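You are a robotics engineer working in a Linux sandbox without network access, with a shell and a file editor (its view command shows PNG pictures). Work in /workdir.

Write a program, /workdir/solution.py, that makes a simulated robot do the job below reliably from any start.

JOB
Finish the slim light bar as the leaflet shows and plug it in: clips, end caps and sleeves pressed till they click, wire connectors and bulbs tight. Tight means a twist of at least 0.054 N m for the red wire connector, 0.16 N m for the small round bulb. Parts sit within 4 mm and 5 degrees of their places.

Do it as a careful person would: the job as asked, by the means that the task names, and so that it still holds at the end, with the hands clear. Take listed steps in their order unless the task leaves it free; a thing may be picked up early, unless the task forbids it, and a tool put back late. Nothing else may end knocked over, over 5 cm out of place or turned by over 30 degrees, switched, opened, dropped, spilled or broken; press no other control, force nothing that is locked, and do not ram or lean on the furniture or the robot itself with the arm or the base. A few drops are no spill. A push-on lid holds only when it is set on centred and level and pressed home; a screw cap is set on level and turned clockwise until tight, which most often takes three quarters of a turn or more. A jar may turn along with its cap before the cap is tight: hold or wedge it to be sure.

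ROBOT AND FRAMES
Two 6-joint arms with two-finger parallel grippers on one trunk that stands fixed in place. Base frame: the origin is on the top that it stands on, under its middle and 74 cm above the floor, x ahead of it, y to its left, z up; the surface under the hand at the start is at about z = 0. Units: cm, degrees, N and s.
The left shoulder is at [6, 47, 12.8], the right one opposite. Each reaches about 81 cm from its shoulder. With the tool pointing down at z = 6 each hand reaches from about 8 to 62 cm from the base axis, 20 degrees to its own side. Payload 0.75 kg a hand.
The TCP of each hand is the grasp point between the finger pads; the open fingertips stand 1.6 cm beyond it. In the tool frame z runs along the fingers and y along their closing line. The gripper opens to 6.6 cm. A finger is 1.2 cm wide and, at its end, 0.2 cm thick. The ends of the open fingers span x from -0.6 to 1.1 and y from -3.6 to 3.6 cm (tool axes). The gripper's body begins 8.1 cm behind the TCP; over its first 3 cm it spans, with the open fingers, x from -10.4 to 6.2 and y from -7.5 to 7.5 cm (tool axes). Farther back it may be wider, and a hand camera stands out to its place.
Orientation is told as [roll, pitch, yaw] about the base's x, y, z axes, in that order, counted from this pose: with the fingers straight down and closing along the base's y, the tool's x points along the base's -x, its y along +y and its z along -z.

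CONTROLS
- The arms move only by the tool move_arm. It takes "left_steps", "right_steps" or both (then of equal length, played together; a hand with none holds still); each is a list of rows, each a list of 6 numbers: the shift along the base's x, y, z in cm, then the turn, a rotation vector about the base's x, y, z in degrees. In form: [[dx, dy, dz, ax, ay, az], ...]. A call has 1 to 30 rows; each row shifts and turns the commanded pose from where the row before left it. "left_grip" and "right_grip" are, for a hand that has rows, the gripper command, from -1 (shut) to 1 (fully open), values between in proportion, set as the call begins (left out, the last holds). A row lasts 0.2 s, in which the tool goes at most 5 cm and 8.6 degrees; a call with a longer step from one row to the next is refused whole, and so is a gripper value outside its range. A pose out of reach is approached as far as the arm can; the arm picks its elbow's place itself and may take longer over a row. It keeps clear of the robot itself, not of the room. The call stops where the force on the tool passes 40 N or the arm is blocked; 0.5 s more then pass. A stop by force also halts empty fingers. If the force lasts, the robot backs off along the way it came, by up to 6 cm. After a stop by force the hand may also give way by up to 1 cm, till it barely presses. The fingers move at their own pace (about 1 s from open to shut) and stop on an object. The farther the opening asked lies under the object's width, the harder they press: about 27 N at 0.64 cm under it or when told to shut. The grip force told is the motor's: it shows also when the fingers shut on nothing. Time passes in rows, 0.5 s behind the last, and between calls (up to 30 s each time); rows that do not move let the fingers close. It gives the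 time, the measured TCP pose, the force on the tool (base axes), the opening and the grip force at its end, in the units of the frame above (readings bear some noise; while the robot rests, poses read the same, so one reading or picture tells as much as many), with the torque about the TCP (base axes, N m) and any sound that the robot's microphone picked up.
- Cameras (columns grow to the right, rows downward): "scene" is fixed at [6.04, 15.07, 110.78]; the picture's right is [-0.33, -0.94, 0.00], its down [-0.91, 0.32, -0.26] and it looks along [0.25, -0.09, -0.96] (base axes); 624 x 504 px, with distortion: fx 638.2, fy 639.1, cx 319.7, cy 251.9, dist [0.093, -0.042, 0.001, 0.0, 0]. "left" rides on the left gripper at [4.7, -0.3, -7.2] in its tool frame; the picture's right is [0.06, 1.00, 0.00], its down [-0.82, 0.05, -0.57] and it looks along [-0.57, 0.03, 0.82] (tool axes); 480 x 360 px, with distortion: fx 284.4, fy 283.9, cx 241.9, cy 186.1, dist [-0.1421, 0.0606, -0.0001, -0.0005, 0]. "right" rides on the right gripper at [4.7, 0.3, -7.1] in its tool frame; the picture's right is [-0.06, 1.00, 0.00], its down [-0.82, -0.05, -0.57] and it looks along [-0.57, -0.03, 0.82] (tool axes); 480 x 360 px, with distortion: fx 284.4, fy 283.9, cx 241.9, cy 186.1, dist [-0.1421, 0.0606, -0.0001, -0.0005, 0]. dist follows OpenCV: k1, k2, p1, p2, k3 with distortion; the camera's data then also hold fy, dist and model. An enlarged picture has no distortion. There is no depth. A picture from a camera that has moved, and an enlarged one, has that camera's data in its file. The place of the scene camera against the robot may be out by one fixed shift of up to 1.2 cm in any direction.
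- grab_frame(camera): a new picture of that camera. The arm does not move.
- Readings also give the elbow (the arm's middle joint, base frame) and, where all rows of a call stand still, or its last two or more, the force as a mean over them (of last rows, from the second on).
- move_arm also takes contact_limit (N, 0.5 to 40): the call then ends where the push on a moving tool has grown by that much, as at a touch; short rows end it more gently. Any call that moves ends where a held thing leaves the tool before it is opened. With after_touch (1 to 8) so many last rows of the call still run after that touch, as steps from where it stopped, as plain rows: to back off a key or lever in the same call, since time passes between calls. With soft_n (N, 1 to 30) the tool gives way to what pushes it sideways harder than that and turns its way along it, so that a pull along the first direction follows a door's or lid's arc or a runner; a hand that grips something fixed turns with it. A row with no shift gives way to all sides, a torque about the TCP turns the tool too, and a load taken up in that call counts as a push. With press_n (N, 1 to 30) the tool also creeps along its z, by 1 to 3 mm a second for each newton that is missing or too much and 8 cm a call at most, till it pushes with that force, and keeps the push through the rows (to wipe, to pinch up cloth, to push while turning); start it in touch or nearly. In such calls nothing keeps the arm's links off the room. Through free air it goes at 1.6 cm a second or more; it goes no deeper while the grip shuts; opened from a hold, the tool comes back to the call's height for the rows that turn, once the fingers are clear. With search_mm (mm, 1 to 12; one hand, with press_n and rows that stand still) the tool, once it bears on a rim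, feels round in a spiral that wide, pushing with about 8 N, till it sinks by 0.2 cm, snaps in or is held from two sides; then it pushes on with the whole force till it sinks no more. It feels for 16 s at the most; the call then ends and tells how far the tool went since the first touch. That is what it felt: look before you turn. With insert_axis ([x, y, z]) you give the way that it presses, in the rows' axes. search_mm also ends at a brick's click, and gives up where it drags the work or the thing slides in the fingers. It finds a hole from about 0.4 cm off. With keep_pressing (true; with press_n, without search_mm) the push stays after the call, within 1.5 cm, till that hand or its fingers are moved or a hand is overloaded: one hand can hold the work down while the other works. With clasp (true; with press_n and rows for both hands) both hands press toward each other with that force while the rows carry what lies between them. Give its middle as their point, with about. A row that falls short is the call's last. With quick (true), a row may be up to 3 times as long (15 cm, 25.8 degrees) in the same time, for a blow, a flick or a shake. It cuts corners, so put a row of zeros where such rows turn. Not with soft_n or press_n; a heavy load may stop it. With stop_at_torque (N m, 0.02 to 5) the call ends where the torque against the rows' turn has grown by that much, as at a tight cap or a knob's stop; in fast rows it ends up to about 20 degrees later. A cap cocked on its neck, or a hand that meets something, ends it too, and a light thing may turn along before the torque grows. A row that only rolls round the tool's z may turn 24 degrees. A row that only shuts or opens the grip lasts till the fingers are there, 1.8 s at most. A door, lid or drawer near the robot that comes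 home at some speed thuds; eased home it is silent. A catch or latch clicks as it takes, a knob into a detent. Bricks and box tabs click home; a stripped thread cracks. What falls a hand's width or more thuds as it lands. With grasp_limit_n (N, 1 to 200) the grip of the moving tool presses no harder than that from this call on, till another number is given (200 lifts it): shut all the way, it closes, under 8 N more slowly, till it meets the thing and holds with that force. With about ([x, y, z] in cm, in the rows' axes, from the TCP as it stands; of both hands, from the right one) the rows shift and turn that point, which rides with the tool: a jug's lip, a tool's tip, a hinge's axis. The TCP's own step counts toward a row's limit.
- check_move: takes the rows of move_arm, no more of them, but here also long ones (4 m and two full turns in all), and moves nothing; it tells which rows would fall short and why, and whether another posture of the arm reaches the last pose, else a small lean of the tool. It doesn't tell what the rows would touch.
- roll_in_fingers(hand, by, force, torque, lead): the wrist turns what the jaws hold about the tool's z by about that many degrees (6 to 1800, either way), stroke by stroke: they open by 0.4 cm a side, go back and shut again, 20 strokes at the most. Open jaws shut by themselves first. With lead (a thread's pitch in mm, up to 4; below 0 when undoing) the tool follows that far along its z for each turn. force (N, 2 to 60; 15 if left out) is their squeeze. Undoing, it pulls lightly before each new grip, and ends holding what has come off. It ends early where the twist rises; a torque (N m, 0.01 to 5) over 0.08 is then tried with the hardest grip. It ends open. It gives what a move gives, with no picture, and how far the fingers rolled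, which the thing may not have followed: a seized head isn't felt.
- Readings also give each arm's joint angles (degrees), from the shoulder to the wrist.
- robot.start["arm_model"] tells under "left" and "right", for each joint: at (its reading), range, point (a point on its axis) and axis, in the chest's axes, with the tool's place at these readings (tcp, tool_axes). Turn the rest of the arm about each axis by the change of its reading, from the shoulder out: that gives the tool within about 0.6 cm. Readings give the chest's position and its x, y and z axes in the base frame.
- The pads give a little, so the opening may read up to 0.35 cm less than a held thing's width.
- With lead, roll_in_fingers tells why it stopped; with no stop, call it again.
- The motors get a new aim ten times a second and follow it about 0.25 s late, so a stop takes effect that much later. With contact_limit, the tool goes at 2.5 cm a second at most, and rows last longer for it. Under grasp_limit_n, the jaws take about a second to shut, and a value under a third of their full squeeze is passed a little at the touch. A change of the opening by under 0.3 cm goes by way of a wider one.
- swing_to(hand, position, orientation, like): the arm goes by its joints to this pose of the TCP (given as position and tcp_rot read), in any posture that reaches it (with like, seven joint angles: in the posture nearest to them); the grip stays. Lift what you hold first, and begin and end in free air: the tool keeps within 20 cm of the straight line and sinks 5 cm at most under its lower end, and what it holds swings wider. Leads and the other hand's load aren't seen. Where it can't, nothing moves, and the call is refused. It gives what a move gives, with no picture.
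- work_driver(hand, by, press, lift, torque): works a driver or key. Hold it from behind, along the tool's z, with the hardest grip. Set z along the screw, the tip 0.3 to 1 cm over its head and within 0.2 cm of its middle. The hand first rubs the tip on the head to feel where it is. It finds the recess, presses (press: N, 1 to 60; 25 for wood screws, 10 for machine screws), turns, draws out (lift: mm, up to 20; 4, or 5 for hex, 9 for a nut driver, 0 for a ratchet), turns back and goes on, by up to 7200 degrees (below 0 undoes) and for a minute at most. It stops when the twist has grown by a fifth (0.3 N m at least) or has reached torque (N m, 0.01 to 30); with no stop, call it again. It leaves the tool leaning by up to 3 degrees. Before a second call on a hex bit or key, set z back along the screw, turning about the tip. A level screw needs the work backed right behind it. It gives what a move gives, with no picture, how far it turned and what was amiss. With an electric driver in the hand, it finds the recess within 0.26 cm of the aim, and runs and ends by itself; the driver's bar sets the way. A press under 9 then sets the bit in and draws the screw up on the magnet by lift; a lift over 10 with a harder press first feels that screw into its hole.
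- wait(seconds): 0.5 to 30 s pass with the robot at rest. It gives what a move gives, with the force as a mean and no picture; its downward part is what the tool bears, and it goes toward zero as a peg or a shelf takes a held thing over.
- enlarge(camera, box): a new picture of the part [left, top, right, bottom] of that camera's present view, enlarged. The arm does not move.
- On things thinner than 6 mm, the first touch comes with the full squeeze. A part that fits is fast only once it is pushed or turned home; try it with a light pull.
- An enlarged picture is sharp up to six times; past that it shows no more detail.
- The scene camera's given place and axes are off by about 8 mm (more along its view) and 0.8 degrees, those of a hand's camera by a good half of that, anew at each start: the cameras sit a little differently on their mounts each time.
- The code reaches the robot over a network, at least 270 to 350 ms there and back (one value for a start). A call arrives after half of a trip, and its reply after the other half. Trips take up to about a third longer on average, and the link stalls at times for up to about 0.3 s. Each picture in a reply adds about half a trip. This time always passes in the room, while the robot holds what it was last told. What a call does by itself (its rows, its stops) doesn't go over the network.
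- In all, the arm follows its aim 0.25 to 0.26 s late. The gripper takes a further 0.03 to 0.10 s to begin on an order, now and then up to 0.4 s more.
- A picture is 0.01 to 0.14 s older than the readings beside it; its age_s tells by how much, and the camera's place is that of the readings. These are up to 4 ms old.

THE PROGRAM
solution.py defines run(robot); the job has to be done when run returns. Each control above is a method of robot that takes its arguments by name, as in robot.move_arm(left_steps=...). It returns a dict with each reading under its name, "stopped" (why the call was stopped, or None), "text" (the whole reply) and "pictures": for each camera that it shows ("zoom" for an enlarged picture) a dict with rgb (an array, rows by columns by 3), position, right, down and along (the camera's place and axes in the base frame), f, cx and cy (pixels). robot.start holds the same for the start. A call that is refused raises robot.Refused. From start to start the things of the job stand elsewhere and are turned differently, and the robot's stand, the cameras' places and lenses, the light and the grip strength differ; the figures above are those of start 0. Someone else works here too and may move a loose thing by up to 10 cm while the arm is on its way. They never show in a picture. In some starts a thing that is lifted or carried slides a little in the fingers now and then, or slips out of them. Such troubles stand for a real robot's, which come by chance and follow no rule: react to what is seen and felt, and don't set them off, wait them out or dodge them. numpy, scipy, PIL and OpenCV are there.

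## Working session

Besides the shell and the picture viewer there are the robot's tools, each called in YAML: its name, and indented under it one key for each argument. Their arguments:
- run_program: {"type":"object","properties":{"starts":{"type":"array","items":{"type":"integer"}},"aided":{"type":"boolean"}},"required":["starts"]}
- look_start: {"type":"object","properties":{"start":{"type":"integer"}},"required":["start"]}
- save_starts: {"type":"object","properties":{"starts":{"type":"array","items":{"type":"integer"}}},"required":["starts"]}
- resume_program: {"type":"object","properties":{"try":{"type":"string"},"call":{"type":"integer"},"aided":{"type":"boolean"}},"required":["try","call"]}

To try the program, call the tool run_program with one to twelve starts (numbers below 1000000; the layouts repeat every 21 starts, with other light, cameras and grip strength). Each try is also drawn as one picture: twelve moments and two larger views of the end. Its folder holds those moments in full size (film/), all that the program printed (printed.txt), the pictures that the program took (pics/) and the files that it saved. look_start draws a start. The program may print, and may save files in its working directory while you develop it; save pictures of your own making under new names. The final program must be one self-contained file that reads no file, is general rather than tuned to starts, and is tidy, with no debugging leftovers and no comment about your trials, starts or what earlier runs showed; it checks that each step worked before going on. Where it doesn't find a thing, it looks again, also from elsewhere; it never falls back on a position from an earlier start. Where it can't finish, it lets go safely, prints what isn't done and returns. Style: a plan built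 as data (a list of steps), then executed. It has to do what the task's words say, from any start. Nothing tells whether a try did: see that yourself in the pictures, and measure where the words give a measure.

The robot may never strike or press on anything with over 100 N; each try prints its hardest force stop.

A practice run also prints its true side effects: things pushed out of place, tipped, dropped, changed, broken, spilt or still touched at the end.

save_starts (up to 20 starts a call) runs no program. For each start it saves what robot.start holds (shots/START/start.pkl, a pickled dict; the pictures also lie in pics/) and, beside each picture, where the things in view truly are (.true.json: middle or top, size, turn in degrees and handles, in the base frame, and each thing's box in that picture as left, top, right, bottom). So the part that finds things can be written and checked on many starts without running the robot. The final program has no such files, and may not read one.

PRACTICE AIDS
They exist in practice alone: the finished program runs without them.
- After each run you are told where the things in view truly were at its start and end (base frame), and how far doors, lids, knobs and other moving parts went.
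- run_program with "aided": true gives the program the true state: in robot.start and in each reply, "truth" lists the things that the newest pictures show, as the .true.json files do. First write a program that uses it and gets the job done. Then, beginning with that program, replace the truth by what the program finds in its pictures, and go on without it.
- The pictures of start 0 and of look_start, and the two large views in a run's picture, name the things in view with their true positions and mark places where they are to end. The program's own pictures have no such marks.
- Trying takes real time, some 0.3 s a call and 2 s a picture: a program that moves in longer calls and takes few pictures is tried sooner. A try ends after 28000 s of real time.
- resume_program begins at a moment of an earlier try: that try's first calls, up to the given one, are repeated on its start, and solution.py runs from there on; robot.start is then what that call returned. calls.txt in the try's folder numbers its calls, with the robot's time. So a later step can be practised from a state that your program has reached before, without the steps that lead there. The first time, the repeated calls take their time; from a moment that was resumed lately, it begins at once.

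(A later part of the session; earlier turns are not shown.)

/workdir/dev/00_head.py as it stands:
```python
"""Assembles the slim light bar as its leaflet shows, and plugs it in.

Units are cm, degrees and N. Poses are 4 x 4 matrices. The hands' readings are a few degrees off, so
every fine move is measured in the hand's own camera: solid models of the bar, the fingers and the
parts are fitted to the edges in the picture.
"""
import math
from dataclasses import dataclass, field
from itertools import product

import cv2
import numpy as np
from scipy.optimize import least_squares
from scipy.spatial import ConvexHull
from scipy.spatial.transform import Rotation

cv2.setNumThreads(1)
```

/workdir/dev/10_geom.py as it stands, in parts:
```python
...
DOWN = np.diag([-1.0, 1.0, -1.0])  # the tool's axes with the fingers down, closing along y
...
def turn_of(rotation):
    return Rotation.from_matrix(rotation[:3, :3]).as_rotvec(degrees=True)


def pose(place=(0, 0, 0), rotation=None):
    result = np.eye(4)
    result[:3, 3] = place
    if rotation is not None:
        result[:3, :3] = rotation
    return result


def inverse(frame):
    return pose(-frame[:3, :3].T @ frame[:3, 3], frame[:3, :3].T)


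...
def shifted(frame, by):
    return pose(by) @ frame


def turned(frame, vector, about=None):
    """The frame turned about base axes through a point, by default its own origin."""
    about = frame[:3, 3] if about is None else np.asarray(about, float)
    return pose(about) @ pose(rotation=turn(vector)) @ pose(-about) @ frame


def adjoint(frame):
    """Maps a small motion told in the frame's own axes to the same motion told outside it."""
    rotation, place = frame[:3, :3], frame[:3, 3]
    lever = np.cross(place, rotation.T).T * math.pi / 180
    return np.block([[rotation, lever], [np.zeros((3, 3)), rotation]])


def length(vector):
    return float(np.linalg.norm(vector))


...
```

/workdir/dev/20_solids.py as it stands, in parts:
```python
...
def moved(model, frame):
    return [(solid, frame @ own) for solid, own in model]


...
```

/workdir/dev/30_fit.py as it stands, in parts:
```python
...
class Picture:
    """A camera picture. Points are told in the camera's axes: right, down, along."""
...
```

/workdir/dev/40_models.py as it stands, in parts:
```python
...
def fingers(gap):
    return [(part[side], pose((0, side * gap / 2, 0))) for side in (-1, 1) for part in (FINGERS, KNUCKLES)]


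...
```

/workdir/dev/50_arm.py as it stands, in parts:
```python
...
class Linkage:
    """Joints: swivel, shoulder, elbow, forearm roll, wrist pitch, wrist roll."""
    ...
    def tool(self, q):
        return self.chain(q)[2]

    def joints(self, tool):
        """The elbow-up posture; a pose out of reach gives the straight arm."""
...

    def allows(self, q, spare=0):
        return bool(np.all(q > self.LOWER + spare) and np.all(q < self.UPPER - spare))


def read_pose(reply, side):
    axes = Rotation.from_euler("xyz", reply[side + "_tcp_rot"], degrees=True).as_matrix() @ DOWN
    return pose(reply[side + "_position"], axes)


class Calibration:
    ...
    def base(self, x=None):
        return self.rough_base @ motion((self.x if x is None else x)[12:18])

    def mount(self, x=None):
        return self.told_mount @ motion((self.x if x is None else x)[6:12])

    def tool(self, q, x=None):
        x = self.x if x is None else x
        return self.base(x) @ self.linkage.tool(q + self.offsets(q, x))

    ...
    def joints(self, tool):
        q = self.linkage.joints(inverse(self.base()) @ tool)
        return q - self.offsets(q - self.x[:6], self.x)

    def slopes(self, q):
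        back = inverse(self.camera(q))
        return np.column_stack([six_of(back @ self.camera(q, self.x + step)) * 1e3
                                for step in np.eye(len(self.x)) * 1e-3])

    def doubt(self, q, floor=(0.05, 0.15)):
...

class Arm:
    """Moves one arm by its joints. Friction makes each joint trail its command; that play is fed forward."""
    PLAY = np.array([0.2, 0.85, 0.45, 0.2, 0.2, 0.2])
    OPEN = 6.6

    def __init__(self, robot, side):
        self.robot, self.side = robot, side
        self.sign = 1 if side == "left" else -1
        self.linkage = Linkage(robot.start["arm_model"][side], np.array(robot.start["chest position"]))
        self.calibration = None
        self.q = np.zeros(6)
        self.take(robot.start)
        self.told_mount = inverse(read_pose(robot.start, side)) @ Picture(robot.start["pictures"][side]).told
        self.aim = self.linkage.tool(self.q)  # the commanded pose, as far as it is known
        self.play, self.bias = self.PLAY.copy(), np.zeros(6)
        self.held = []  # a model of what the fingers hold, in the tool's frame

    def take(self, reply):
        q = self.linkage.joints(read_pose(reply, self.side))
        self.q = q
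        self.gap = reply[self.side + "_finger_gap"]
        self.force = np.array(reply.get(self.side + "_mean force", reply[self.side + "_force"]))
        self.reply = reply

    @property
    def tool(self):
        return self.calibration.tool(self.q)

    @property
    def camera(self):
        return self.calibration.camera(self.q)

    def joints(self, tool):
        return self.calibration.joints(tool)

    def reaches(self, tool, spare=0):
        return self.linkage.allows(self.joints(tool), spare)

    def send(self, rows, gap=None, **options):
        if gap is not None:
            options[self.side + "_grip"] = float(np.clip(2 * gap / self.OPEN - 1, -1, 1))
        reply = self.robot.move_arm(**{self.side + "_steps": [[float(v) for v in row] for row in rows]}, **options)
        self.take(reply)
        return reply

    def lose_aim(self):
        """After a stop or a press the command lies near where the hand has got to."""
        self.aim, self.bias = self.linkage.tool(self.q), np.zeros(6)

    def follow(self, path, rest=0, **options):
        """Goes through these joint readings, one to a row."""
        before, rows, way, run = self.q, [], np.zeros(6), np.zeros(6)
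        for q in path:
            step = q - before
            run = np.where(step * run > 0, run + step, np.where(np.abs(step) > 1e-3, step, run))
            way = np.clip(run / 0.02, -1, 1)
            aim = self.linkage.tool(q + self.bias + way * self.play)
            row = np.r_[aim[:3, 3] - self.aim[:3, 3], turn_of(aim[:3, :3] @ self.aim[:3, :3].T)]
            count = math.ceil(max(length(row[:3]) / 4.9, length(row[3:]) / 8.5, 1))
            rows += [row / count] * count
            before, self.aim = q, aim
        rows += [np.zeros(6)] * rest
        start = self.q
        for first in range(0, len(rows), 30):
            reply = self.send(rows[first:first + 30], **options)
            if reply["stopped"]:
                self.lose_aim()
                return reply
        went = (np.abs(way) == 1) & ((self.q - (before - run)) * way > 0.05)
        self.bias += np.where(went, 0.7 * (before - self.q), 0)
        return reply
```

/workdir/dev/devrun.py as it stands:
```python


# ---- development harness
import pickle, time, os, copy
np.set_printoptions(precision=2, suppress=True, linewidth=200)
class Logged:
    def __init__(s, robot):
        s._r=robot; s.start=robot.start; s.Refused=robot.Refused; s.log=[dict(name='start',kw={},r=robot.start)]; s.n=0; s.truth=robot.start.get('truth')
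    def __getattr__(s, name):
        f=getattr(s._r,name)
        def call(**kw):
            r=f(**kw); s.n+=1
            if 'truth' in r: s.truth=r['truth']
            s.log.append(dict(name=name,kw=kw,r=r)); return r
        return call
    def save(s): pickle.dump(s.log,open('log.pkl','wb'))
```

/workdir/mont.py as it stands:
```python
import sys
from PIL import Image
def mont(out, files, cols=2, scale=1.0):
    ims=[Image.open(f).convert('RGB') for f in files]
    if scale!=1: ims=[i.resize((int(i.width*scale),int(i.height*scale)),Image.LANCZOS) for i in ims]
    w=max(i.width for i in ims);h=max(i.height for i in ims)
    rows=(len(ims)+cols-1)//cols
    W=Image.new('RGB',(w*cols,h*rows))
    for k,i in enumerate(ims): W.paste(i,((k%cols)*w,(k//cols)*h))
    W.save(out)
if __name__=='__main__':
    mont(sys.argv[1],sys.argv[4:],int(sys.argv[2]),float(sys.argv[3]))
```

View /workdir/start0/pics/000_scene.png

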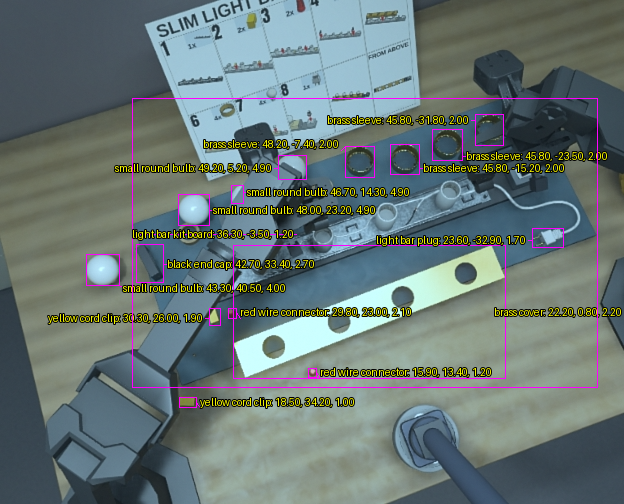

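```bash
cd /workdir; ls; ls runs shots/0 shots/0/pics runs/006_start0 | head -80; python3 -c "
import json
d=json.load(open('shots/0/pics/000_scene.true.json'))
for t in (d if isinstance(d,list) else d.get('things',d)): print(t)
"; cat dev/t3.py dev/t5.py
```

```text
__pycache__
dev
mont.py
pics
runs
shots
solution.py
start0
runs:
002_start0
003_start0
004_start0
005_start12
005_start15
005_start16
005_start2
005_start6
005_start8
006_start0
006_start17
006_start3
006_start4
007_start0
007_start1

runs/006_start0:
calls.txt
film
film.png
log.pkl
pics
printed.txt
solution.py

shots/0:
pics
start.pkl

shots/0/pics:
000_left.json
000_left.png
000_left.true.json
000_right.json
000_right.png
000_right.true.json
000_scene.json
000_scene.png
000_scene.true.json
{'name': 'brass cover', 'centre': [22.2, 0.8, 2.2], 'size': [46.4, 5.8, 3.6], 'yaw': 91.0, 'tilt': 9, 'foot_top_z': [0.0, 4.5], 'box': [233, 245, 505, 378]}
{'name': 'yellow cord clip', 'centre': [18.5, 34.2, 1.0], 'size': [1.4, 2.4, 1.9], 'yaw': 158.0, 'tilt': 0, 'foot_top_z': [0.0, 1.9], 'box': [179, 397, 196, 407]}
{'name': 'red wire connector', 'centre': [15.9, 13.4, 1.2], 'size': [1.4, 1.4, 2.4], 'yaw': -175.0, 'tilt': 0, 'foot_top_z': [0.0, 2.4], 'box': [308, 368, 316, 377]}
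{'name': 'black end cap', 'centre': [42.7, 33.4, 2.7], 'size': [1.6, 5.8, 3.6], 'yaw': 101.0, 'tilt': 0, 'foot_top_z': [0.9, 4.5], 'box': [136, 244, 163, 282]}
{'name': 'yellow cord clip', 'centre': [30.3, 26.0, 1.9], 'size': [1.4, 2.4, 1.9], 'yaw': -90.0, 'tilt': 0, 'foot_top_z': [0.9, 2.8], 'box': [209, 308, 220, 325]}
{'name': 'red wire connector', 'centre': [29.8, 23.0, 2.1], 'size': [1.4, 1.4, 2.4], 'yaw': 94.0, 'tilt': 0, 'foot_top_z': [0.9, 3.3], 'box': [228, 308, 236, 318]}
{'name': 'brass sleeve', 'centre': [48.2, -7.4, 2.0], 'size': [5.0, 5.0, 2.2], 'yaw': -109.0, 'tilt': 0, 'foot_top_z': [0.9, 3.2], 'box': [345, 146, 374, 177]}
{'name': 'small round bulb', 'centre': [43.3, 40.5, 4.0], 'size': [5.2, 5.2, 7.9], 'yaw': -109.0, 'tilt': 0, 'foot_top_z': [0.0, 7.9], 'box': [86, 254, 119, 285]}
{'name': 'brass sleeve', 'centre': [45.8, -15.2, 2.0], 'size': [5.0, 5.0, 2.2], 'yaw': -90.0, 'tilt': 0, 'foot_top_z': [0.9, 3.2], 'box': [390, 144, 419, 174]}
{'name': 'small round bulb', 'centre': [48.0, 23.2, 4.9], 'size': [5.2, 5.2, 7.9], 'yaw': -160.0, 'tilt': 0, 'foot_top_z': [0.9, 8.8], 'box': [178, 194, 209, 225]}
{'name': 'brass sleeve', 'centre': [45.8, -23.5, 2.0], 'size': [5.0, 5.0, 2.2], 'yaw': -90.0, 'tilt': 0, 'foot_top_z': [0.9, 3.2], 'box': [432, 129, 462, 160]}
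{'name': 'small round bulb', 'centre': [46.7, 14.3, 4.9], 'size': [5.2, 5.2, 7.9], 'yaw': 106.0, 'tilt': 0, 'foot_top_z': [0.9, 8.8], 'box': [231, 185, 243, 203]}
{'name': 'brass sleeve', 'centre': [45.8, -31.8, 2.0], 'size': [5.0, 5.0, 2.2], 'yaw': -90.0, 'tilt': 0, 'foot_top_z': [0.9, 3.2], 'box': [475, 114, 503, 145]}
{'name': 'small round bulb', 'centre': [49.2, 5.2, 4.9], 'size': [5.2, 5.2, 7.9], 'yaw': -11.0, 'tilt': 0, 'foot_top_z': [0.9, 8.8], 'box': [278, 155, 306, 179]}
{'name': 'light bar plug', 'centre': [23.6, -32.9, 1.7], 'size': [2.3, 1.5, 5.0], 'yaw': 180.0, 'tilt': 90, 'foot_top_z': [0.9, 2.4], 'box': [532, 228, 563, 247]}
{'name': 'light bar kit board', 'centre': [36.3, -3.5, 1.2], 'size': [76.0, 30.0, 2.3], 'yaw': -90.0, 'tilt': 0, 'foot_top_z': [0.0, 2.3], 'box': [132, 98, 597, 387]}
exec(open('t1.py').read().split("if __name__")[0])
exec(open('kin0.py').read())
def FK(h,q): p,R=fk(h,q); return pose(p,R)
def frames(h,q):
    A=rz(q[0]); e=SH[h]+A@ry(q[1]+KN)[:,2]*L1; B=A@ry(q[1]+q[2]); w=e+B[:,2]*L2; C=B@rz(q[3]); R=C@ry(q[4])@rz(q[5])
    return [(SH[h],Z),(SH[h],A[:,1]),(e,A[:,1]),(w,B[:,2]),(w,C[:,1]),(w,R[:,2])],e,w,R
def grav(h,q):
    J,e,w,R=frames(h,q); m=[((SH[h]+e)/2,0.8,1),((e+w)/2,0.7,2),(w+R[:,2]*7,0.9,4)]
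    return np.array([sum(np.cross(c-p,-Z*9.81*k)@a/100 for c,k,n in m if n>=j or (j==3 and n==4)) for j,(p,a) in enumerate(J)])
if __name__=='__main__':
 for s in (0,3,4,17):
  C=pickle.load(open(f'cal{s}.pkl','rb'))
  print(s,np.sort([c['q'] for c in C])[[0,1,2,4,8,16,46]])
  for h in('left','right'):
    D=[c for c in C if c['h']==h and c['q']>0.66]
    for c in D:
        c['tool']=pose(c['last'][h+'_position'],rpy(c['last'][h+'_tcp_rot'])); c['qr']=qread(h,c['last']); c['qi']=ik(h,c['tool'][:3,3],c['tool'][:3,:3]); c['qc']=ik(h,*c['cmd']); c['g']=grav(h,c['qr'])
    e=np.array([six_of(inverse(c['tool'])@FK(h,c['qr'])) for c in D]); e2=np.array([six_of(inverse(c['tool']@mount(h))@c['told']) for c in D])
    print(' ',h,len(D),'fk-read',e.mean(0),e.std(0),'told',e2.mean(0),e2.std(0))
    def model(x,c,lev):
        q=c['qi']+x[:6]
        if lev>=1: q=q+x[18:24]*c['g']
        if lev>=2: q=q+x[24:30]*np.tanh((c['qc']-c['qi'])/0.1)
        return turned(shifted(FK(h,q),x[12:15]),x[15:18],SH[h])@motion(x[6:12])@mount(h)
    for lev in (0,1,2):
        def res(x): return np.r_[np.concatenate([six_of(inverse(c['cam']@inverse(mount(h)))@model(x,c,lev)@inverse(mount(h)))/[.04,.04,.04,.15,.15,.15] for c in D]),x/np.r_[[2]*6,[.4]*3,[.5]*3,[.3]*3,[.3]*3,[1]*6,[.3]*6]]
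        o=least_squares(res,np.zeros(30),loss='soft_l1'); r=o.fun[:-30].reshape(-1,6)*[.04,.04,.04,.15,.15,.15]
        print('    ',lev,np.sqrt((r**2).mean(0)),*( ['dq',o.x[:6],'m',o.x[6:12],'b',o.x[12:18],'g',o.x[18:24],'bl',o.x[24:]] if lev==2 else []))
exec(open('t3.py').read().split("if __name__=='__main__':\n for")[0])
for s in (0,3,4,17):
  L=pickle.load(open(f'../runs/006_start{s}/log.pkl','rb'))
  for h in('left','right'):
    rows=[];prev=None
    for e in L:
        if e['name']!='move_arm' or h+'_steps' not in e['kw']: continue
        r=e['r']; qc=ik(h,*e['cmd'][h]); q=ik(h,r[h+'_position'],rpy(r[h+'_tcp_rot']))
        if qc is None or q is None: continue
        J,_,_,_=frames(h,q); p=np.array(r[h+'_position'])
        tau=np.array([np.cross(p-c,r[h+'_force'])@a/100+np.dot(r[h+'_ft_torque'],a) for c,a in J])
        if prev is not None: rows.append(np.r_[qc-q,tau,qc-prev])
        prev=qc
    R=np.array(rows); out=[]
    for j in range(6):
        k=np.polyfit(R[:,j],R[:,6+j],1); big=np.abs(R[:,12+j])>2
        up=R[big&(R[:,12+j]>0),j]; dn=R[big&(R[:,12+j]<0),j]
        out.append('k%.2f(%.2f) +%.2f(%.2f) %.2f(%.2f)'%(k[0],np.std(R[:,6+j]-np.polyval(k,R[:,j])),np.median(up),up.std(),np.median(dn),dn.std()))
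    print(s,h[0],' | '.join(out))
```

```bash
cd /workdir/dev; python3 t5.py; cat kin0.py; python3 - <<'E'
import pickle,numpy as np
np.set_printoptions(precision=2, suppress=True, linewidth=220)
D=pickle.load(open('/workdir/runs/007_start0/servo.pkl','rb'))
for d in D[:22]: print('dq',d['qg']-d['q0'],'got',d['q']-d['q0'],'lag',d['qc']-d['q'],'e',d['err'])
L=pickle.load(open('/workdir/runs/006_start0/log.pkl','rb'))
print([e['r']['text'] for e in L if e['name']=='move_arm'][3])
E
```

```text
0 l k-0.10(0.54) +0.01(0.35) -0.19(0.45) | k0.82(1.54) +0.33(0.78) -1.63(0.56) | k-1.75(4.88) +0.50(0.44) -0.19(1.11) | k-0.01(0.20) +0.25(0.99) 0.53(0.84) | k-0.44(3.65) +-0.03(0.96) -0.24(0.63) | k-0.02(0.03) +0.16(0.42) -0.28(0.55)
0 r k-0.32(0.40) +0.15(0.31) -0.23(0.41) | k1.03(1.06) +1.06(0.34) -0.92(0.47) | k-4.27(3.79) +-0.32(0.53) -1.46(0.50) | k0.01(0.18) +0.39(0.87) -0.09(0.51) | k1.19(3.13) +0.45(0.61) -0.20(0.51) | k-0.02(0.04) +0.15(0.32) -0.19(0.45)
3 l k-0.31(0.43) +0.09(0.44) -0.52(0.39) | k0.36(1.05) +0.72(0.51) -1.18(0.30) | k-3.99(3.28) +0.39(0.37) -0.53(0.72) | k-0.01(0.22) +0.06(0.84) -0.09(0.71) | k1.17(2.55) +-0.03(0.73) -0.42(0.44) | k-0.01(0.03) +-0.20(0.53) -0.39(0.42)
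3 r k-0.37(0.38) +0.09(0.29) -0.35(0.29) | k1.01(1.64) +0.25(0.90) -1.66(0.68) | k-3.14(4.43) +0.60(0.74) -0.28(0.90) | k0.01(0.16) +0.50(0.74) -0.30(0.86) | k1.16(3.85) +0.06(0.78) -0.37(0.74) | k-0.01(0.04) +0.20(0.34) -0.15(0.42)
4 l k0.08(0.42) +-0.23(0.36) -0.22(0.33) | k0.97(1.55) +0.77(0.80) -1.05(0.49) | k-1.96(4.68) +0.19(0.52) -0.77(1.23) | k0.06(0.18) +0.51(0.56) 0.50(0.70) | k0.09(3.53) +0.15(1.11) -0.00(0.68) | k-0.05(0.04) +-0.07(0.39) -0.27(0.37)
4 r k-0.29(0.38) +0.16(0.31) -0.31(0.45) | k0.67(1.33) +0.35(0.67) -1.18(0.53) | k-2.09(4.53) +0.49(0.56) -0.31(1.02) | k0.02(0.17) +0.40(0.97) -0.04(0.56) | k0.10(3.17) +-0.27(0.72) -0.59(0.57) | k-0.00(0.04) +0.02(0.38) -0.08(0.37)
17 l k-0.13(0.41) +-0.03(0.54) -0.28(0.34) | k0.62(1.43) +1.61(0.99) -0.49(0.69) | k-1.45(3.77) +-0.08(0.99) -0.74(1.89) | k0.01(0.17) +0.26(0.52) 0.09(0.85) | k1.00(2.63) +0.10(1.30) -0.53(1.03) | k-0.00(0.03) +0.05(0.98) -0.05(0.85)
17 r k-0.53(0.39) +0.20(0.33) -0.18(0.35) | k0.87(1.18) +0.32(0.36) -1.41(0.25) | k-4.54(3.19) +0.13(0.48) -0.84(0.55) | k0.07(0.20) +0.57(0.49) 0.58(0.60) | k1.29(2.76) +0.16(0.45) -0.12(0.55) | k-0.01(0.04) +0.16(0.34) 0.10(0.34)
def rz(a):
    c,s=math.cos(math.radians(a)),math.sin(math.radians(a)); return np.array([[c,-s,0],[s,c,0],[0,0,1.]])
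def ry(a):
    c,s=math.cos(math.radians(a)),math.sin(math.radians(a)); return np.array([[c,0,s],[0,1.,0],[-s,0,c]])
L1,L2,L3,KN=30.594,30.0,19.97,11.31
SH={'left':np.array([6,47,12.8]),'right':np.array([6,-47,12.8])}
def fk(h,q):
    A=rz(q[0]); e=SH[h]+A@ry(q[1]+KN)[:,2]*L1; B=A@ry(q[1]+q[2]); w=e+B[:,2]*L2
    C=B@rz(q[3]); R=C@ry(q[4])@rz(q[5]); return w+R[:,2]*L3,R
def ik(h,p,R):
    d=np.asarray(p)-L3*R[:,2]-SH[h]; r=math.hypot(d[0],d[1]); c=(d@d-L1*L1-L2*L2)/(2*L1*L2)
    if abs(c)>1: return None
    b=math.acos(c); u=math.atan2(r,d[2])-math.atan2(L2*math.sin(b),L1+L2*c)
    a=math.degrees(math.atan2(d[1],d[0])); f=math.degrees(u+b)
    M=(rz(a)@ry(f)).T@R
    return np.array([a,math.degrees(u)-KN,math.degrees(b)+KN,math.degrees(math.atan2(M[1,2],M[0,2])),math.degrees(math.acos(np.clip(M[2,2],-1,1))),math.degrees(math.atan2(M[2,1],-M[2,0]))])
def qread(h,r):
    q=np.array(r[h+'_joint angles'])[[0,1,3,4,5,6]]
    return q*([-1,1,1,-1,1,-1] if h=='left' else 1)
def ok(h,p,R):
    q=ik(h,p,R)
    return q is not None and q[2]>22 and 15<q[4]<123 and abs(q[5])<165 and q[1]<68 and abs(q[3])<150
dq [ 0.22  1.17 -3.57 -0.1   1.94 -0.06] got [ 0.37  0.9  -2.82 -0.36  1.55 -0.07] lag [ 0.27  1.66 -2.76 -0.19  1.34 -0.08] e [-0.    0.1  -0.13]
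dq [ 0.2  -0.29  0.55  0.22 -0.65  0.34] got [ 0.33  0.29 -0.24  0.34 -0.26  0.36] lag [ 0.19 -0.69 -0.84  0.01  0.44  0.29] e [ 0.19  0.01 -0.14]
dq [-0.34 -1.19  2.18 -0.11 -1.24 -0.22] got [-0.5  -0.01  1.73 -0.14 -1.39 -0.02] lag [-0.02 -1.3  -1.18 -0.32  0.7  -0.29] e [-0.04 -0.24 -0.9 ]
dq [ 0.18 -1.26  0.6   0.1   0.1  -0.18] got [ 0.29 -0.2   0.64  0.19  0.03 -0.09] lag [ 0.22 -1.17 -1.36 -0.02  1.13 -0.19] e [ 0.12  0.07 -1.04]
dq [ 0.33 -1.08  0.72 -0.15 -1.18  0.23] got [ 0.39 -0.35  0.29 -0.41 -0.75  0.25] lag [ 0.2  -1.58 -0.92 -0.14  0.22  0.22] e [-0.04 -0.   -0.48]
dq [-0.26 -0.87  0.76  0.28 -0.5  -0.3 ] got [-0.31 -0.98  1.03  0.35 -0.99 -0.18] lag [-0.13 -1.26 -1.31  0.12  0.84 -0.29] e [ 0.03 -0.09 -0.03]
dq [-0.08  0.11 -0.43  0.13  0.71 -0.38] got [-0.07 -0.06 -0.28  0.03  0.56 -0.47] lag [-0.16  0.58 -2.28  0.23  1.24 -0.17] e [-0.02 -0.02  0.09]
dq [ 0.1   0.23 -0.28  0.02  0.24  0.09] got [ 0.15  0.05 -0.43  0.08  0.33  0.26] lag [ 0.2   0.59 -2.08  0.08  1.11  0.04] e [0.07 0.03 0.25]
dq [ 1.23 -0.59  1.24 -0.41 -0.91  0.75] got [ 1.31 -0.69  1.45 -0.59 -1.1   0.67] lag [ 0.13 -1.19 -1.44 -0.11  0.93  0.17] e [ 0.02  0.01 -0.02]
dq [-0.36 -0.67  1.02  0.46 -0.3  -0.04] got [-0.47 -0.61  0.87  0.48 -0.45 -0.13] lag [-0.14 -1.28 -1.22  0.22  1.02 -0.16] e [-0.03 -0.14  0.03]
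dq [ 0.02  0.23 -0.69 -0.07  0.7   0.03] got [ 0.06 -0.11 -0.94 -0.08  1.1  -0.04] lag [ 0.19  0.77 -1.92 -0.16  0.98  0.29] e [-0.01  0.08  0.44]
dq [ 0.09  0.19  0.44 -0.05 -0.55  0.16] got [ 0.13  0.06  1.18 -0.09 -1.18  0.12] lag [ 0.16  0.57 -1.83 -0.13  1.33  0.26] e [ 0.02  0.02 -0.26]
dq [ 0.24  1.62 -5.21 -0.06  2.89 -0.15] got [ 0.19  0.67 -5.19 -0.07  3.14  0.02] lag [ 0.23  1.48 -2.53 -0.13  1.29 -0.32] e [-0.11  0.07  0.91]
dq [ 0.3  -0.53  2.64 -0.01 -1.57  0.3 ] got [ 0.31  0.27  1.72  0.02 -1.04  0.19] lag [ 0.21 -1.3  -0.7  -0.08  0.44  0.36] e [ 0.07 -0.07 -0.29]
dq [-0.   -0.9   1.59 -0.03 -1.1   0.11] got [ 0.04 -0.06  1.37 -0.01 -0.95  0.23] lag [-0.08 -1.34 -0.76 -0.15  0.45  0.2 ] e [ 0.06  0.01 -0.7 ]
dq [-0.05 -0.93  0.87 -0.02 -0.7  -0.12] got [-0.03 -0.16  0.31 -0.05 -0.24 -0.04] lag [-0.2  -1.86 -0.27 -0.09  0.02 -0.24] e [ 0.01 -0.01 -0.46]
dq [-0.01 -0.86  1.19  0.04 -1.02 -0.08] got [-0.05 -0.67  1.14 -0.03 -1.05 -0.05] lag [-0.06 -1.82 -0.38  0.33  0.2  -0.2 ] e [-0.03 -0.06 -0.16]
dq [ 0.04 -0.27  0.67  0.06 -0.5  -0.04] got [ 0.03 -0.44  0.99  0.48 -0.74 -0.14] lag [ 0.23 -1.59 -0.71 -0.15  0.43 -0.06] e [0.1  0.09 0.  ]
dq [ 0.02  0.11  0.28 -0.42 -0.3   0.1 ] got [ 0.11 -0.23  1.12 -0.79 -0.98  0.36] lag [ 0.09  0.4  -1.47 -0.05  1.04  0.05] e [-0.05 -0.   -0.12]
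dq [-0.09  0.29 -0.27  0.38  0.16 -0.26] got [-0.11  0.17 -0.46  0.57  0.4  -0.38] lag [-0.17  0.18 -1.92  0.04  0.99 -0.15] e [0.03 0.05 0.21]
dq [ 0.02  0.07  0.75 -0.2  -0.76  0.12] got [ 0.    0.01  0.47 -0.14 -0.51 -0.  ] lag [ 0.24  0.2  -0.8  -0.35  0.42  0.34] e [ 0.01 -0.    0.2 ]
dq [ 0.02  0.02  0.83 -0.06 -0.75  0.13] got [-0.01 -0.04  0.86  0.   -0.82 -0.01] lag [ 0.21  0.2  -0.91 -0.39  0.56  0.35] e [ 0.01 -0.01  0.04]
t: 11.9
left_position: [13.96, 16.6, 12.44]
left_tcp_rot: [-1.1, -0.1, -89.7]
left_force: [-1.7, 9.9, -1.1]
left_mean force: [-2.39, 10.81, -1.56]
left_ft_torque: [0.31, 0.03, -0.04]
left_finger_gap: 6.59
left_grasp_force: 0.1
left_joint angles: [74.7, -4.7, 0.0, 115.7, 1.1, 69.2, -15.5]
left_elbow: [7.12, 43.42, 43.11]
right_position: [20.03, -45.15, 24.46]
right_tcp_rot: [0.6, 0.3, -0.1]
right_force: [6.0, 2.2, 3.1]
right_mean force: [6.98, 2.42, 3.76]
right_ft_torque: [-0.02, -0.25, -0.01]
right_finger_gap: 6.6
right_grasp_force: 0.2
right_joint angles: [6.6, -41.3, 0.0, 121.4, 0.6, 100.2, 6.7]
right_elbow: [-9.04, -48.83, 39.3]
left joints allow a turn about the tool's z of: [160.0, -190.0]
chest position: [-0.01, 0.01, 12.79]
chest axes: [[1.0, 0.0, 0.0], [0.0, 1.0, 0.0], [0.0, 0.0, 1.0]]
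```

```bash
cd /workdir/dev; cat > e5.py <<'E'
def run(robot):
    robot=Logged(robot); rng=np.random.default_rng(0)
    a=Arm(robot,'left'); sg=1
    def line(T,n): q1=a.linkage.joints(T); return [a.q+(q1-a.q)*(k+1)/n for k in range(n)]
    for P in ([36,2,13],[34,20,13]):
        T=pose(P,DOWN); a.follow(line(T,8),rest=1)
        for d in ([0,0,3],[0,0,-3],[0,0,-0.3],[0,0,0.3],[0.3,0.3,0],[-0.2,-0.2,0]):
            T=shifted(T,d); q0=a.q.copy(); qg=a.linkage.joints(T); a.bias*=0
            a.follow([qg]); qc=a.linkage.joints(a.aim)
            print(P,d,'want',qg-q0)
            for k in range(5):
                print('   t %.1f lag'%a.reply['t'],qc-a.q,'err',a.linkage.tool(a.q)[:3,3]-T[:3,3],'F',a.force)
                a.take(robot.wait(seconds=0.5 if k<3 else 3))
    print('done')
E
./mk.sh 00_head.py 10_geom.py 20_solids.py 30_fit.py 40_models.py 50_arm.py devrun.py e5.py
```

```text
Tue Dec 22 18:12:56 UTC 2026
```

run_program:
  starts: [0]
  aided: true

```text
start 0: the program ran to its end; ended at 161 s after 74 calls; force stops 0; side effects: none; picture: runs/008_start0/film.png
truly, at the start (base frame, cm): brass cover middle [22.2, 0.8, 2.2], turned 91.0 degrees; yellow cord clip middle [18.5, 34.2, 1.0], turned 158.0 degrees; red wire connector middle [15.9, 13.4, 1.2], turned -175.0 degrees; black end cap middle [42.7, 33.4, 2.7], turned 101.0 degrees; yellow cord clip middle [30.3, 26.0, 1.9], turned -90.0 degrees; red wire connector middle [29.8, 23.0, 2.1], turned 94.0 degrees; brass sleeve middle [48.2, -7.4, 2.0], turned -109.0 degrees; small round bulb middle [43.3, 40.5, 4.0], turned -109.0 degrees; brass sleeve middle [45.8, -15.2, 2.0], turned -90.0 degrees; small round bulb middle [48.0, 23.2, 4.9], turned -160.0 degrees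; brass sleeve middle [45.8, -23.5, 2.0], turned -90.0 degrees; small round bulb middle [46.7, 14.3, 4.9], turned 106.0 degrees; brass sleeve middle [45.8, -31.8, 2.0], turned -90.0 degrees; small round bulb middle [49.2, 5.2, 4.9], turned -11.0 degrees; light bar plug middle [23.6, -32.9, 1.7], turned 180.0 degrees; light bar kit board middle [36.3, -3.5, 1.2], turned -90.0 degrees
truly, at the end (base frame, cm): brass cover middle [22.2, 0.8, 2.2], turned 91.0 degrees; yellow cord clip middle [18.5, 34.2, 1.0], turned 158.0 degrees; red wire connector middle [15.9, 13.4, 1.2], turned -175.0 degrees; black end cap middle [42.7, 33.4, 2.7], turned 101.0 degrees; yellow cord clip middle [30.3, 26.0, 1.9], turned -90.0 degrees; red wire connector middle [29.8, 23.0, 2.1], turned 94.0 degrees; brass sleeve middle [48.2, -7.4, 2.0], turned -109.0 degrees; small round bulb middle [43.3, 40.5, 4.0], turned -109.0 degrees; brass sleeve middle [45.8, -15.2, 2.0], turned -90.0 degrees; small round bulb middle [48.0, 23.2, 4.9], turned -160.0 degrees; brass sleeve middle [45.8, -23.5, 2.0], turned -90.0 degrees; small round bulb middle [46.7, 14.3, 4.9], turned 106.0 degrees; brass sleeve middle [45.8, -31.8, 2.0], turned -90.0 degrees; small round bulb middle [49.2, 5.2, 4.9], turned -11.0 degrees; light bar plug middle [23.6, -32.9, 1.7], turned 180.0 degrees; light bar kit board middle [36.3, -3.5, 1.2], turned -90.0 degrees
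 err [-0.2   0.2   0.07] F [ 0.47 -1.63  5.37]
   t 101.2 lag [ 0.01  1.39 -0.2  -0.03 -0.16 -0.03] err [-0.23  0.21  0.04] F [-0.15 -0.82  4.96]
   t 105.1 lag [-0.04  1.34 -0.29  0.04 -0.09 -0.1 ] err [-0.24  0.23 -0.04] F [-0.96  0.54  3.77]
[34, 20, 13] [0, 0, -0.3] want [-0.04  0.58 -0.37 -0.01 -0.5  -0.34]
   t 110.1 lag [-0.19  1.23 -0.74 -0.08 -0.57  0.01] err [-0.2   0.19  0.11] F [-9.8 10.2 -1.7]
   t 111.4 lag [-0.22  1.2  -0.64 -0.   -0.57 -0.04] err [-0.17  0.15  0.14] F [-9.08  9.88 -1.86]
   t 112.8 lag [-0.18  1.2  -0.6   0.   -0.47  0.  ] err [-0.15  0.09  0.16] F [-7.83  8.45 -1.08]
   t 114.2 lag [-0.17  1.17 -0.57  0.   -0.34 -0.09] err [-0.11  0.04  0.16] F [-4.1  4.8  0.9]
   t 118.0 lag [-0.17  1.11 -0.53  0.   -0.32 -0.09] err [-0.09  0.02  0.14] F [-3.56  3.72  1.12]
[34, 20, 13] [0, 0, 0.3] want [ 0.05  0.03 -0.38  0.08  0.42  0.12]
   t 122.9 lag [ 0.06  0.87 -0.79  0.27  0.17  0.24] err [-0.08  0.18 -0.16] F [-6.3  5.9 -4. ]
   t 124.4 lag [ 0.06  0.85 -0.73  0.19  0.06  0.26] err [-0.07  0.2  -0.14] F [-6.23  5.17 -3.28]
   t 125.8 lag [ 0.05  0.82 -0.65  0.19  0.01  0.25] err [-0.05  0.19 -0.12] F [-5.58  4.54 -2.57]
   t 127.2 lag [ 0.1   0.91 -0.75  0.12  0.09  0.32] err [-0.07  0.2  -0.11] F [-5.08  3.95 -2.08]
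   t 131.1 lag [ 0.04  0.92 -0.7   0.19  0.1   0.24] err [-0.04  0.19 -0.08] F [-3.83  3.19 -1.77]
[34, 20, 13] [0.3, 0.3, 0] want [ 0.46  0.05 -0.21 -0.01 -0.12  0.66]
   t 136.0 lag [ 0.18  0.85 -0.55 -0.06 -0.38  0.38] err [-0.07  0.09 -0.05] F [-6.2  5.1 -1.3]
   t 137.4 lag [ 0.18  0.81 -0.45 -0.06 -0.44  0.48] err [-0.05  0.07 -0.03] F [-6.3   4.54 -1.37]
   t 138.7 lag [ 0.18  0.82 -0.45 -0.13 -0.38  0.41] err [-0.02  0.07 -0.02] F [-5.12  3.76 -1.06]
   t 140.1 lag [ 0.17  0.78 -0.41 -0.13 -0.38  0.5 ] err [ 0.    0.06 -0.03] F [-3.75  2.52 -0.35]
   t 144.0 lag [ 0.1   0.77 -0.38 -0.06 -0.33  0.4 ] err [ 0.04  0.06 -0.02] F [-2.87  2.04 -0.17]
[34, 20, 13] [-0.2, -0.2, 0] want [-0.52 -0.1   0.16 -0.   -0.2  -0.22]
   t 149.0 lag [-0.34 -0.82  0.13  0.18 -0.13 -0.6 ] err [-0.08  0.11 -0.14] F [ 12.9 -10.9  -0.6]
   t 150.3 lag [-0.26 -0.84  0.12  0.17 -0.24 -0.52] err [-0.15  0.1  -0.16] F [ 11.78 -10.28   0.02]
   t 151.7 lag [-0.25 -0.78  0.03  0.17 -0.21 -0.51] err [-0.18  0.12 -0.16] F [10.93 -9.49 -0.49]
   t 153.0 lag [-0.24 -0.74 -0.02  0.17 -0.2  -0.5 ] err [-0.2   0.13 -0.16] F [10.   -8.64 -0.62]
   t 156.9 lag [-0.22 -0.62 -0.1   0.17 -0.24 -0.58] err [-0.25  0.16 -0.12] F [ 7.93 -6.79 -1.96]
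done
```

```bash
cd /workdir; head -50 runs/008_start0/printed.txt | cut -c1-130
```

```text
[36, 2, 13] [0, 0, 3] want [ 0.14  1.6  -9.3  -0.3   7.42  0.13]
   t 3.6 lag [ 0.24  1.73 -2.91 -0.09  1.58  0.25] err [-0.19  0.15 -0.44] F [-16.6  23.4  -7.6]
   t 4.9 lag [ 0.23  1.59 -2.52 -0.09  1.33  0.35] err [-0.17  0.13 -0.37] F [-16.1   23.4   -8.63]
   t 6.3 lag [ 0.2   1.62 -2.56 -0.03  1.42  0.32] err [-0.15  0.12 -0.36] F [-14.35  20.44  -7.34]
   t 7.7 lag [ 0.2   1.57 -2.43 -0.03  1.35  0.32] err [-0.14  0.11 -0.35] F [-12.9   18.94  -6.19]
   t 11.6 lag [ 0.18  1.47 -2.26 -0.03  1.28  0.3 ] err [-0.11  0.1  -0.35] F [-10.7   15.59  -4.68]
[36, 2, 13] [0, 0, -3] want [-0.04 -0.57  6.08  0.17 -5.62  0.09]
   t 16.5 lag [ 0.01 -1.44 -0.46  0.01  0.11  0.2 ] err [-0.22  0.09 -1.03] F [ 17.6 -25.    4.2]
   t 17.9 lag [ 0.01 -1.19 -1.12 -0.02  0.66  0.21] err [-0.23  0.12 -1.14] F [ 16.67 -24.35   3.71]
   t 19.3 lag [ 0.02 -1.15 -1.14 -0.02  0.64  0.21] err [-0.24  0.13 -1.11] F [ 15.27 -22.86   3.18]
   t 20.7 lag [ 0.03 -1.13 -1.14 -0.02  0.61  0.12] err [-0.25  0.13 -1.09] F [ 13.93 -20.79   2.48]
   t 24.5 lag [ 0.02 -1.02 -1.19  0.03  0.64  0.11] err [-0.26  0.13 -1.02] F [ 12.21 -18.22   1.52]
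[36, 2, 13] [0, 0, -0.3] want [ 0.25 -0.07 -1.04 -0.25  0.2  -0.06]
   t 29.5 lag [ 0.32 -0.86 -1.59 -0.39  0.51 -0.18] err [-0.19  0.2  -0.6 ] F [ 2.3 -4.  -3.3]
   t 30.8 lag [ 0.3  -0.81 -1.52 -0.42  0.54 -0.2 ] err [-0.15  0.19 -0.52] F [ 1.56 -2.91 -3.64]
   t 32.2 lag [ 0.29 -0.87 -1.31 -0.42  0.39 -0.12] err [-0.13  0.18 -0.47] F [ 1.73 -3.86 -3.33]
   t 33.6 lag [ 0.32 -0.62 -1.69 -0.45  0.65 -0.09] err [-0.16  0.2  -0.43] F [ 2.44 -4.31 -2.81]
   t 37.5 lag [ 0.23 -0.66 -1.33 -0.12  0.47  0.03] err [-0.16  0.13 -0.28] F [ 2.83 -4.86 -2.2 ]
[36, 2, 13] [0, 0, 0.3] want [-0.03  0.4  -1.67  0.11  1.07  0.18]
   t 42.6 lag [-0.13  1.27 -2.11  0.09  1.27  0.37] err [-0.12  0.13 -0.47] F [-0.5  1.7  1.5]
   t 44.0 lag [-0.11  1.27 -2.14  0.09  1.3   0.38] err [-0.13  0.12 -0.49] F [-0.14  1.01  1.32]
   t 45.3 lag [-0.05  1.23 -2.07 -0.05  1.25  0.25] err [-0.14  0.11 -0.49] F [-7.49 12.16 -2.76]
   t 46.7 lag [-0.04  1.18 -1.95 -0.05  1.18  0.26] err [-0.14  0.09 -0.48] F [-8.99 13.91 -3.42]
   t 50.6 lag [-0.01  1.13 -1.85  0.01  1.21  0.28] err [-0.15  0.03 -0.47] F [-7.18 11.35 -2.89]
[36, 2, 13] [0.3, 0.3, 0] want [ 0.66 -0.13 -0.68 -0.25  0.62  0.45]
   t 55.5 lag [ 0.32 -0.92 -0.95 -0.23  0.19  0.22] err [-0.18  0.08 -0.33] F [ 1.5 -4.1 -2. ]
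   t 56.9 lag [ 0.32 -0.79 -1.11 -0.26  0.36  0.22] err [-0.17  0.08 -0.29] F [ 4.56 -7.73 -0.75]
   t 58.2 lag [ 0.33 -0.86 -0.96 -0.26  0.28  0.22] err [-0.16  0.06 -0.28] F [ 4.95 -7.65 -0.6 ]
   t 59.6 lag [ 0.32 -0.89 -0.87 -0.26  0.21  0.22] err [-0.15  0.06 -0.25] F [  7.44 -11.52   1.08]
   t 63.5 lag [ 0.29 -0.74 -0.97 -0.29  0.31  0.19] err [-0.12  0.08 -0.17] F [  7.78 -12.11   1.35]
[36, 2, 13] [-0.2, -0.2, 0] want [-0.19  0.39 -0.9  -0.03  0.28 -0.29]
   t 68.5 lag [-0.02  1.38 -1.76 -0.2   0.97 -0.12] err [-0.23  0.04 -0.18] F [-8.6 13.3 -2.6]
   t 69.8 lag [ 0.02  1.29 -1.59 -0.17  0.76 -0.08] err [-0.28  0.03 -0.18] F [-9.48 15.33 -3.63]
   t 71.2 lag [ 0.03  1.27 -1.57 -0.17  0.76 -0.07] err [-0.28  0.02 -0.19] F [-8.32 13.98 -2.99]
   t 72.5 lag [ 0.05  1.21 -1.5  -0.17  0.75 -0.15] err [-0.29 -0.01 -0.21] F [-8.03 13.06 -2.65]
   t 76.4 lag [ 0.09  1.09 -1.33 -0.23  0.63 -0.11] err [-0.3  -0.03 -0.24] F [-6.77 10.88 -1.77]
[34, 20, 13] [0, 0, 3] want [-0.28 -1.1  -4.58  0.07  5.47 -0.2 ]
   t 84.1 lag [-0.26 -0.91 -0.88  0.19  0.26 -0.16] err [-0.09  0.15 -0.26] F [ 0.3  0.  -7.8]
   t 85.5 lag [-0.24 -0.77 -0.69  0.2   0.08 -0.14] err [-0.09  0.13 -0.07] F [ 1.22  0.04 -8.  ]
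   t 86.9 lag [-0.27 -0.72 -0.66  0.27  0.07 -0.18] err [-0.09  0.12 -0.02] F [ 1.86 -0.44 -7.02]
   t 88.3 lag [-0.21 -0.68 -0.6   0.2   0.04 -0.11] err [-0.09  0.1   0.04] F [ 2.28 -1.52 -6.56]
   t 92.1 lag [-0.2  -0.5  -0.52  0.2   0.06 -0.1 ] err [-0.07  0.07  0.2 ] F [ 2.84 -1.93 -5.25]
[34, 20, 13] [0, 0, -3] want [-0.    1.79  4.09  0.   -5.59  0.09]
   t 97.1 lag [-0.03  1.5   0.15  0.05 -0.41 -0.09] err [-0.17  0.15  0.29] F [ 1.6 -2.8  6.2]
   t 98.4 lag [-0.    1.43 -0.09 -0.02 -0.16 -0.04] err [-0.19  0.18  0.12] F [ 0.91 -1.99  5.95]
   t 99.8 lag [-0.05  1.4  -0.15  0.05 -0.15 -0.11] err [-0.2   0.2   0.07] F [ 0.47 -1.63  5.37]
   t 101.2 lag [ 0.01  1.39 -0.2  -0.03 -0.16 -0.03] err [-0.23  0.21  0.04] F [-0.15 -0.82  4.96]
   t 105.1 lag [-0.04  1.34 -0.29  0.04 -0.09 -0.1 ] err [-0.24  0.23 -0.04] F [-0.96  0.54  3.77]
[34, 20, 13] [0, 0, -0.3] want [-0.04  0.58 -0.37 -0.01 -0.5  -0.34]
   t 110.1 lag [-0.19  1.23 -0.74 -0.08 -0.57  0.01] err [-0.2   0.19  0.11] F [-9.8 10.2 -1.7]
```

```bash
cd /workdir/dev; python3 - <<'E'
s=open('50_arm.py').read()
i=s.index('class Arm:')
s=s[:i]+'''class Arm:
    """Moves one arm by its joints.

    Friction makes each joint trail its command by some play, which is fed forward. A Kalman filter
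    tracks that play and the commanded pose, which the robot does not tell.
    """
    PLAY = np.array([0.18, 1.0, 0.5, 0.15, 0.2, 0.2])
    OPEN = 6.6

    def __init__(self, robot, side):
        self.robot, self.side = robot, side
        self.sign = 1 if side == "left" else -1
        self.linkage = Linkage(robot.start["arm_model"][side], np.array(robot.start["chest position"]))
        self.told_mount = inverse(read_pose(robot.start, side)) @ Picture(robot.start["pictures"][side]).told
        self.calibration = None
        self.held = []  # a model of what the fingers hold, in the tool's frame
        self.play = self.PLAY.copy()
        self.covariance = np.diag(np.r_[np.zeros(6), (0.2 * self.PLAY) ** 2])
        self.take(robot.start)
        self.lose_aim()

    def take(self, reply):
        self.q = self.linkage.joints(read_pose(reply, self.side))
        self.gap = reply[self.side + "_finger_gap"]
        self.force = np.array(reply.get(self.side + "_mean force", reply[self.side + "_force"]))
        self.reply = reply
        return reply

    @property
    def tool(self):
        return self.calibration.tool(self.q)

    def joints(self, tool):
        return self.calibration.joints(tool)

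    def reaches(self, tool, spare=0):
        return self.linkage.allows(self.joints(tool), spare)

    def send(self, rows, gap=None, **options):
        if gap is not None:
            options[self.side + "_grip"] = float(np.clip(2 * gap / self.OPEN - 1, -1, 1))
        return self.take(self.robot.move_arm(**{self.side + "_steps": np.array(rows, float).tolist()}, **options))

    def lose_aim(self):
        """After a stop or a press the command lies somewhere near the hand."""
        self.aim = self.linkage.tool(self.q)
        self.covariance[:6], self.covariance[:, :6] = 0, 0
        self.covariance[:6, :6] = np.diag(np.repeat((0.6, 0.8), 3) ** 2)

    def learn_play(self, way, travel):
        drift = np.r_[np.repeat((0.02, 0.02), 3) + 0.003 * travel, self.PLAY * (0.02 + 0.002 * travel)]
        self.covariance += np.diag(np.minimum(drift, np.r_[np.full(6, 0.2), 0.1 * self.PLAY]) ** 2)
        to_joints = np.linalg.inv(self.linkage.slopes(self.q))
        moving = np.abs(way) == 1
        miss = (way * self.play - to_joints @ step_to(self.aim, self.linkage.tool(self.q)))[moving]
        slopes = np.c_[to_joints, -np.diag(way)][moving]
        noise = np.diag((0.1 * self.PLAY) ** 2) + to_joints @ np.diag(np.repeat((0.01, 0.03), 3) ** 2) @ to_joints.T
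        gain = self.covariance @ slopes.T @ np.linalg.inv(slopes @ self.covariance @ slopes.T
                                                          + noise[np.ix_(moving, moving)])
        change = gain @ miss
        self.covariance -= gain @ slopes @ self.covariance
        self.aim = turned(shifted(self.aim, change[:3]), change[3:6])
        self.play = np.clip(self.play + change[6:], 0.4 * self.PLAY, 1.8 * self.PLAY)

    def follow(self, path, rest=1, **options):
        """Goes through these joint readings, one to a row."""
        start, rows, run = self.q, [], np.zeros(6)
        for before, q in zip([start, *path], path):
            step = q - before
            run = np.where(step * run >= 0, run + step, step)
            way = np.clip(run / (0.04 * self.PLAY), -1, 1)
            aim = self.linkage.tool(q + way * self.play)
            row = step_to(aim, self.aim)
            count = math.ceil(max(length(row[:3]) / 4.9, length(row[3:]) / 8.5, 1))
            rows += [row / count] * count
            self.aim = aim
        rows += [np.zeros(6)] * rest
        for first in range(0, len(rows), 30):
            if self.send(rows[first:first + 30], **options)["stopped"]:
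                self.lose_aim()
                return self.reply
        self.learn_play(way, np.abs(self.q - start).max())
        return self.reply

    def line(self, tool, step=3.0):
        """Joint readings along a straight line from the present pose."""
        start = self.tool
        way = step_to(tool, start)
        count = math.ceil(max(length(way[:3]) / step, length(way[3:]) / 8, 1))
        return [self.joints(turned(shifted(start, way[:3] * k / count), way[3:] * k / count))
                for k in range(1, count + 1)]

    def settle(self, tool, within=(0.05, 0.05, 0.15), tries=5):
        """Corrects the pose till it lies within these bounds. Small shifts are left to the three big joints."""
        for _ in range(tries):
            miss = step_to(tool, self.tool)
            if length(miss[3:]) > 0.5 or length(miss[:3]) > 0.6:
                self.follow(self.line(tool))
            elif np.any(np.abs(miss[:3]) > within):
                shift = self.calibration.base()[:3, :3].T @ np.where(np.abs(miss[:3]) > np.divide(within, 2), miss[:3], 0)
                self.follow([self.q + np.r_[np.linalg.solve(self.linkage.slopes(self.q)[:3, :3], shift), 0, 0, 0]])
            else:
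                break
        return step_to(tool, self.tool)

    def look(self, box=None):
        """A picture from the hand's camera, and that camera's pose."""
        if box is None:
            picture = Picture(self.robot.grab_frame(camera=self.side)["pictures"][self.side])
        else:
            picture = Picture(self.robot.enlarge(camera=self.side, box=[int(v) for v in box])["pictures"]["zoom"])
        if box is None:
            self.q = self.linkage.joints(picture.told @ inverse(self.told_mount))
        picture.screens = moved(fingers(self.gap) + self.held, inverse(self.calibration.mount()))
        return picture
'''
s=s.replace('''    def allows(self, q, spare=0):''','''    def slopes(self, q):
        tool = self.tool(q)
        return np.column_stack([step_to(self.tool(q + step), tool) * 1e3 for step in np.eye(6) * 1e-3])

    def allows(self, q, spare=0):''')
open('50_arm.py','w').write(s)
s=open('10_geom.py').read()
s=s.replace('''def adjoint(frame):''','''def step_to(goal, start):
    """The shift and the turn, both in outer axes, that lead from one pose to another."""
    return np.r_[goal[:3, 3] - start[:3, 3], turn_of(goal[:3, :3] @ start[:3, :3].T)]


def adjoint(frame):''')
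open('10_geom.py','w').write(s)
E
python3 - <<'E'
import pickle,numpy as np
s=pickle.load(open('/workdir/shots/3/start.pkl','rb'))
print({k:v for k,v in s['pictures']['left'].items() if k!='rgb'}); print(s['left_position'],s['left_tcp_rot'])
import glob
L=pickle.load(open(glob.glob('/workdir/runs/004_start0/*.pkl')[0],'rb'))
for e in L:
    if e['name']=='enlarge' and e['kw']['camera']!='scene': print(e['kw'],{k:v for k,v in e['r']['pictures']['zoom'].items() if k!='rgb'}); break
    elif e['name']=='grab_frame': last={k:v for k,v in list(e['r']['pictures'].values())[0].items() if k!='rgb'}
print(last)
E
python3 /workdir/mont.py /workdir/pics/a.png 5 0.5 $(for i in $(seq 0 19); do echo /workdir/shots/$i/pics/000_scene.png; done)
```

```text
{'position': array([31.46, 20.89, 30.19]), 'right': array([-0.058 ,  0.9983,  0.0085]), 'down': array([0.8227, 0.043 , 0.5669]), 'along': array([ 0.5655,  0.0399, -0.8238]), 'f': 284.4, 'cx': 241.9, 'cy': 186.1, 'fy': 283.9, 'dist': array([-1.421e-01,  6.060e-02, -1.000e-04, -5.000e-04,  0.000e+00]), 'model': 'radial', 'age_s': 0.111}
[36.06, 21.24, 22.96] [0.4, 0.5, 0.0]
{'camera': 'left', 'box': [120, 0, 360, 180]} {'position': array([30.2 , 19.55, 19.72]), 'right': array([-0.0595,  0.9981,  0.0129]), 'down': array([0.8255, 0.042 , 0.5629]), 'along': array([ 0.5613,  0.0441, -0.8264]), 'f': 524.6, 'cx': 243.4, 'cy': 369.6, 'age_s': 0.098}
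{'position': array([30.2 , 19.53, 19.72]), 'right': array([-0.0594,  0.9981,  0.013 ]), 'down': array([0.8254, 0.0418, 0.563 ]), 'along': array([ 0.5614,  0.0441, -0.8264]), 'f': 284.4, 'cx': 241.9, 'cy': 186.1, 'fy': 283.9, 'dist': array([-1.421e-01,  6.060e-02, -1.000e-04, -5.000e-04,  0.000e+00]), 'model': 'radial', 'age_s': 0.103}
```

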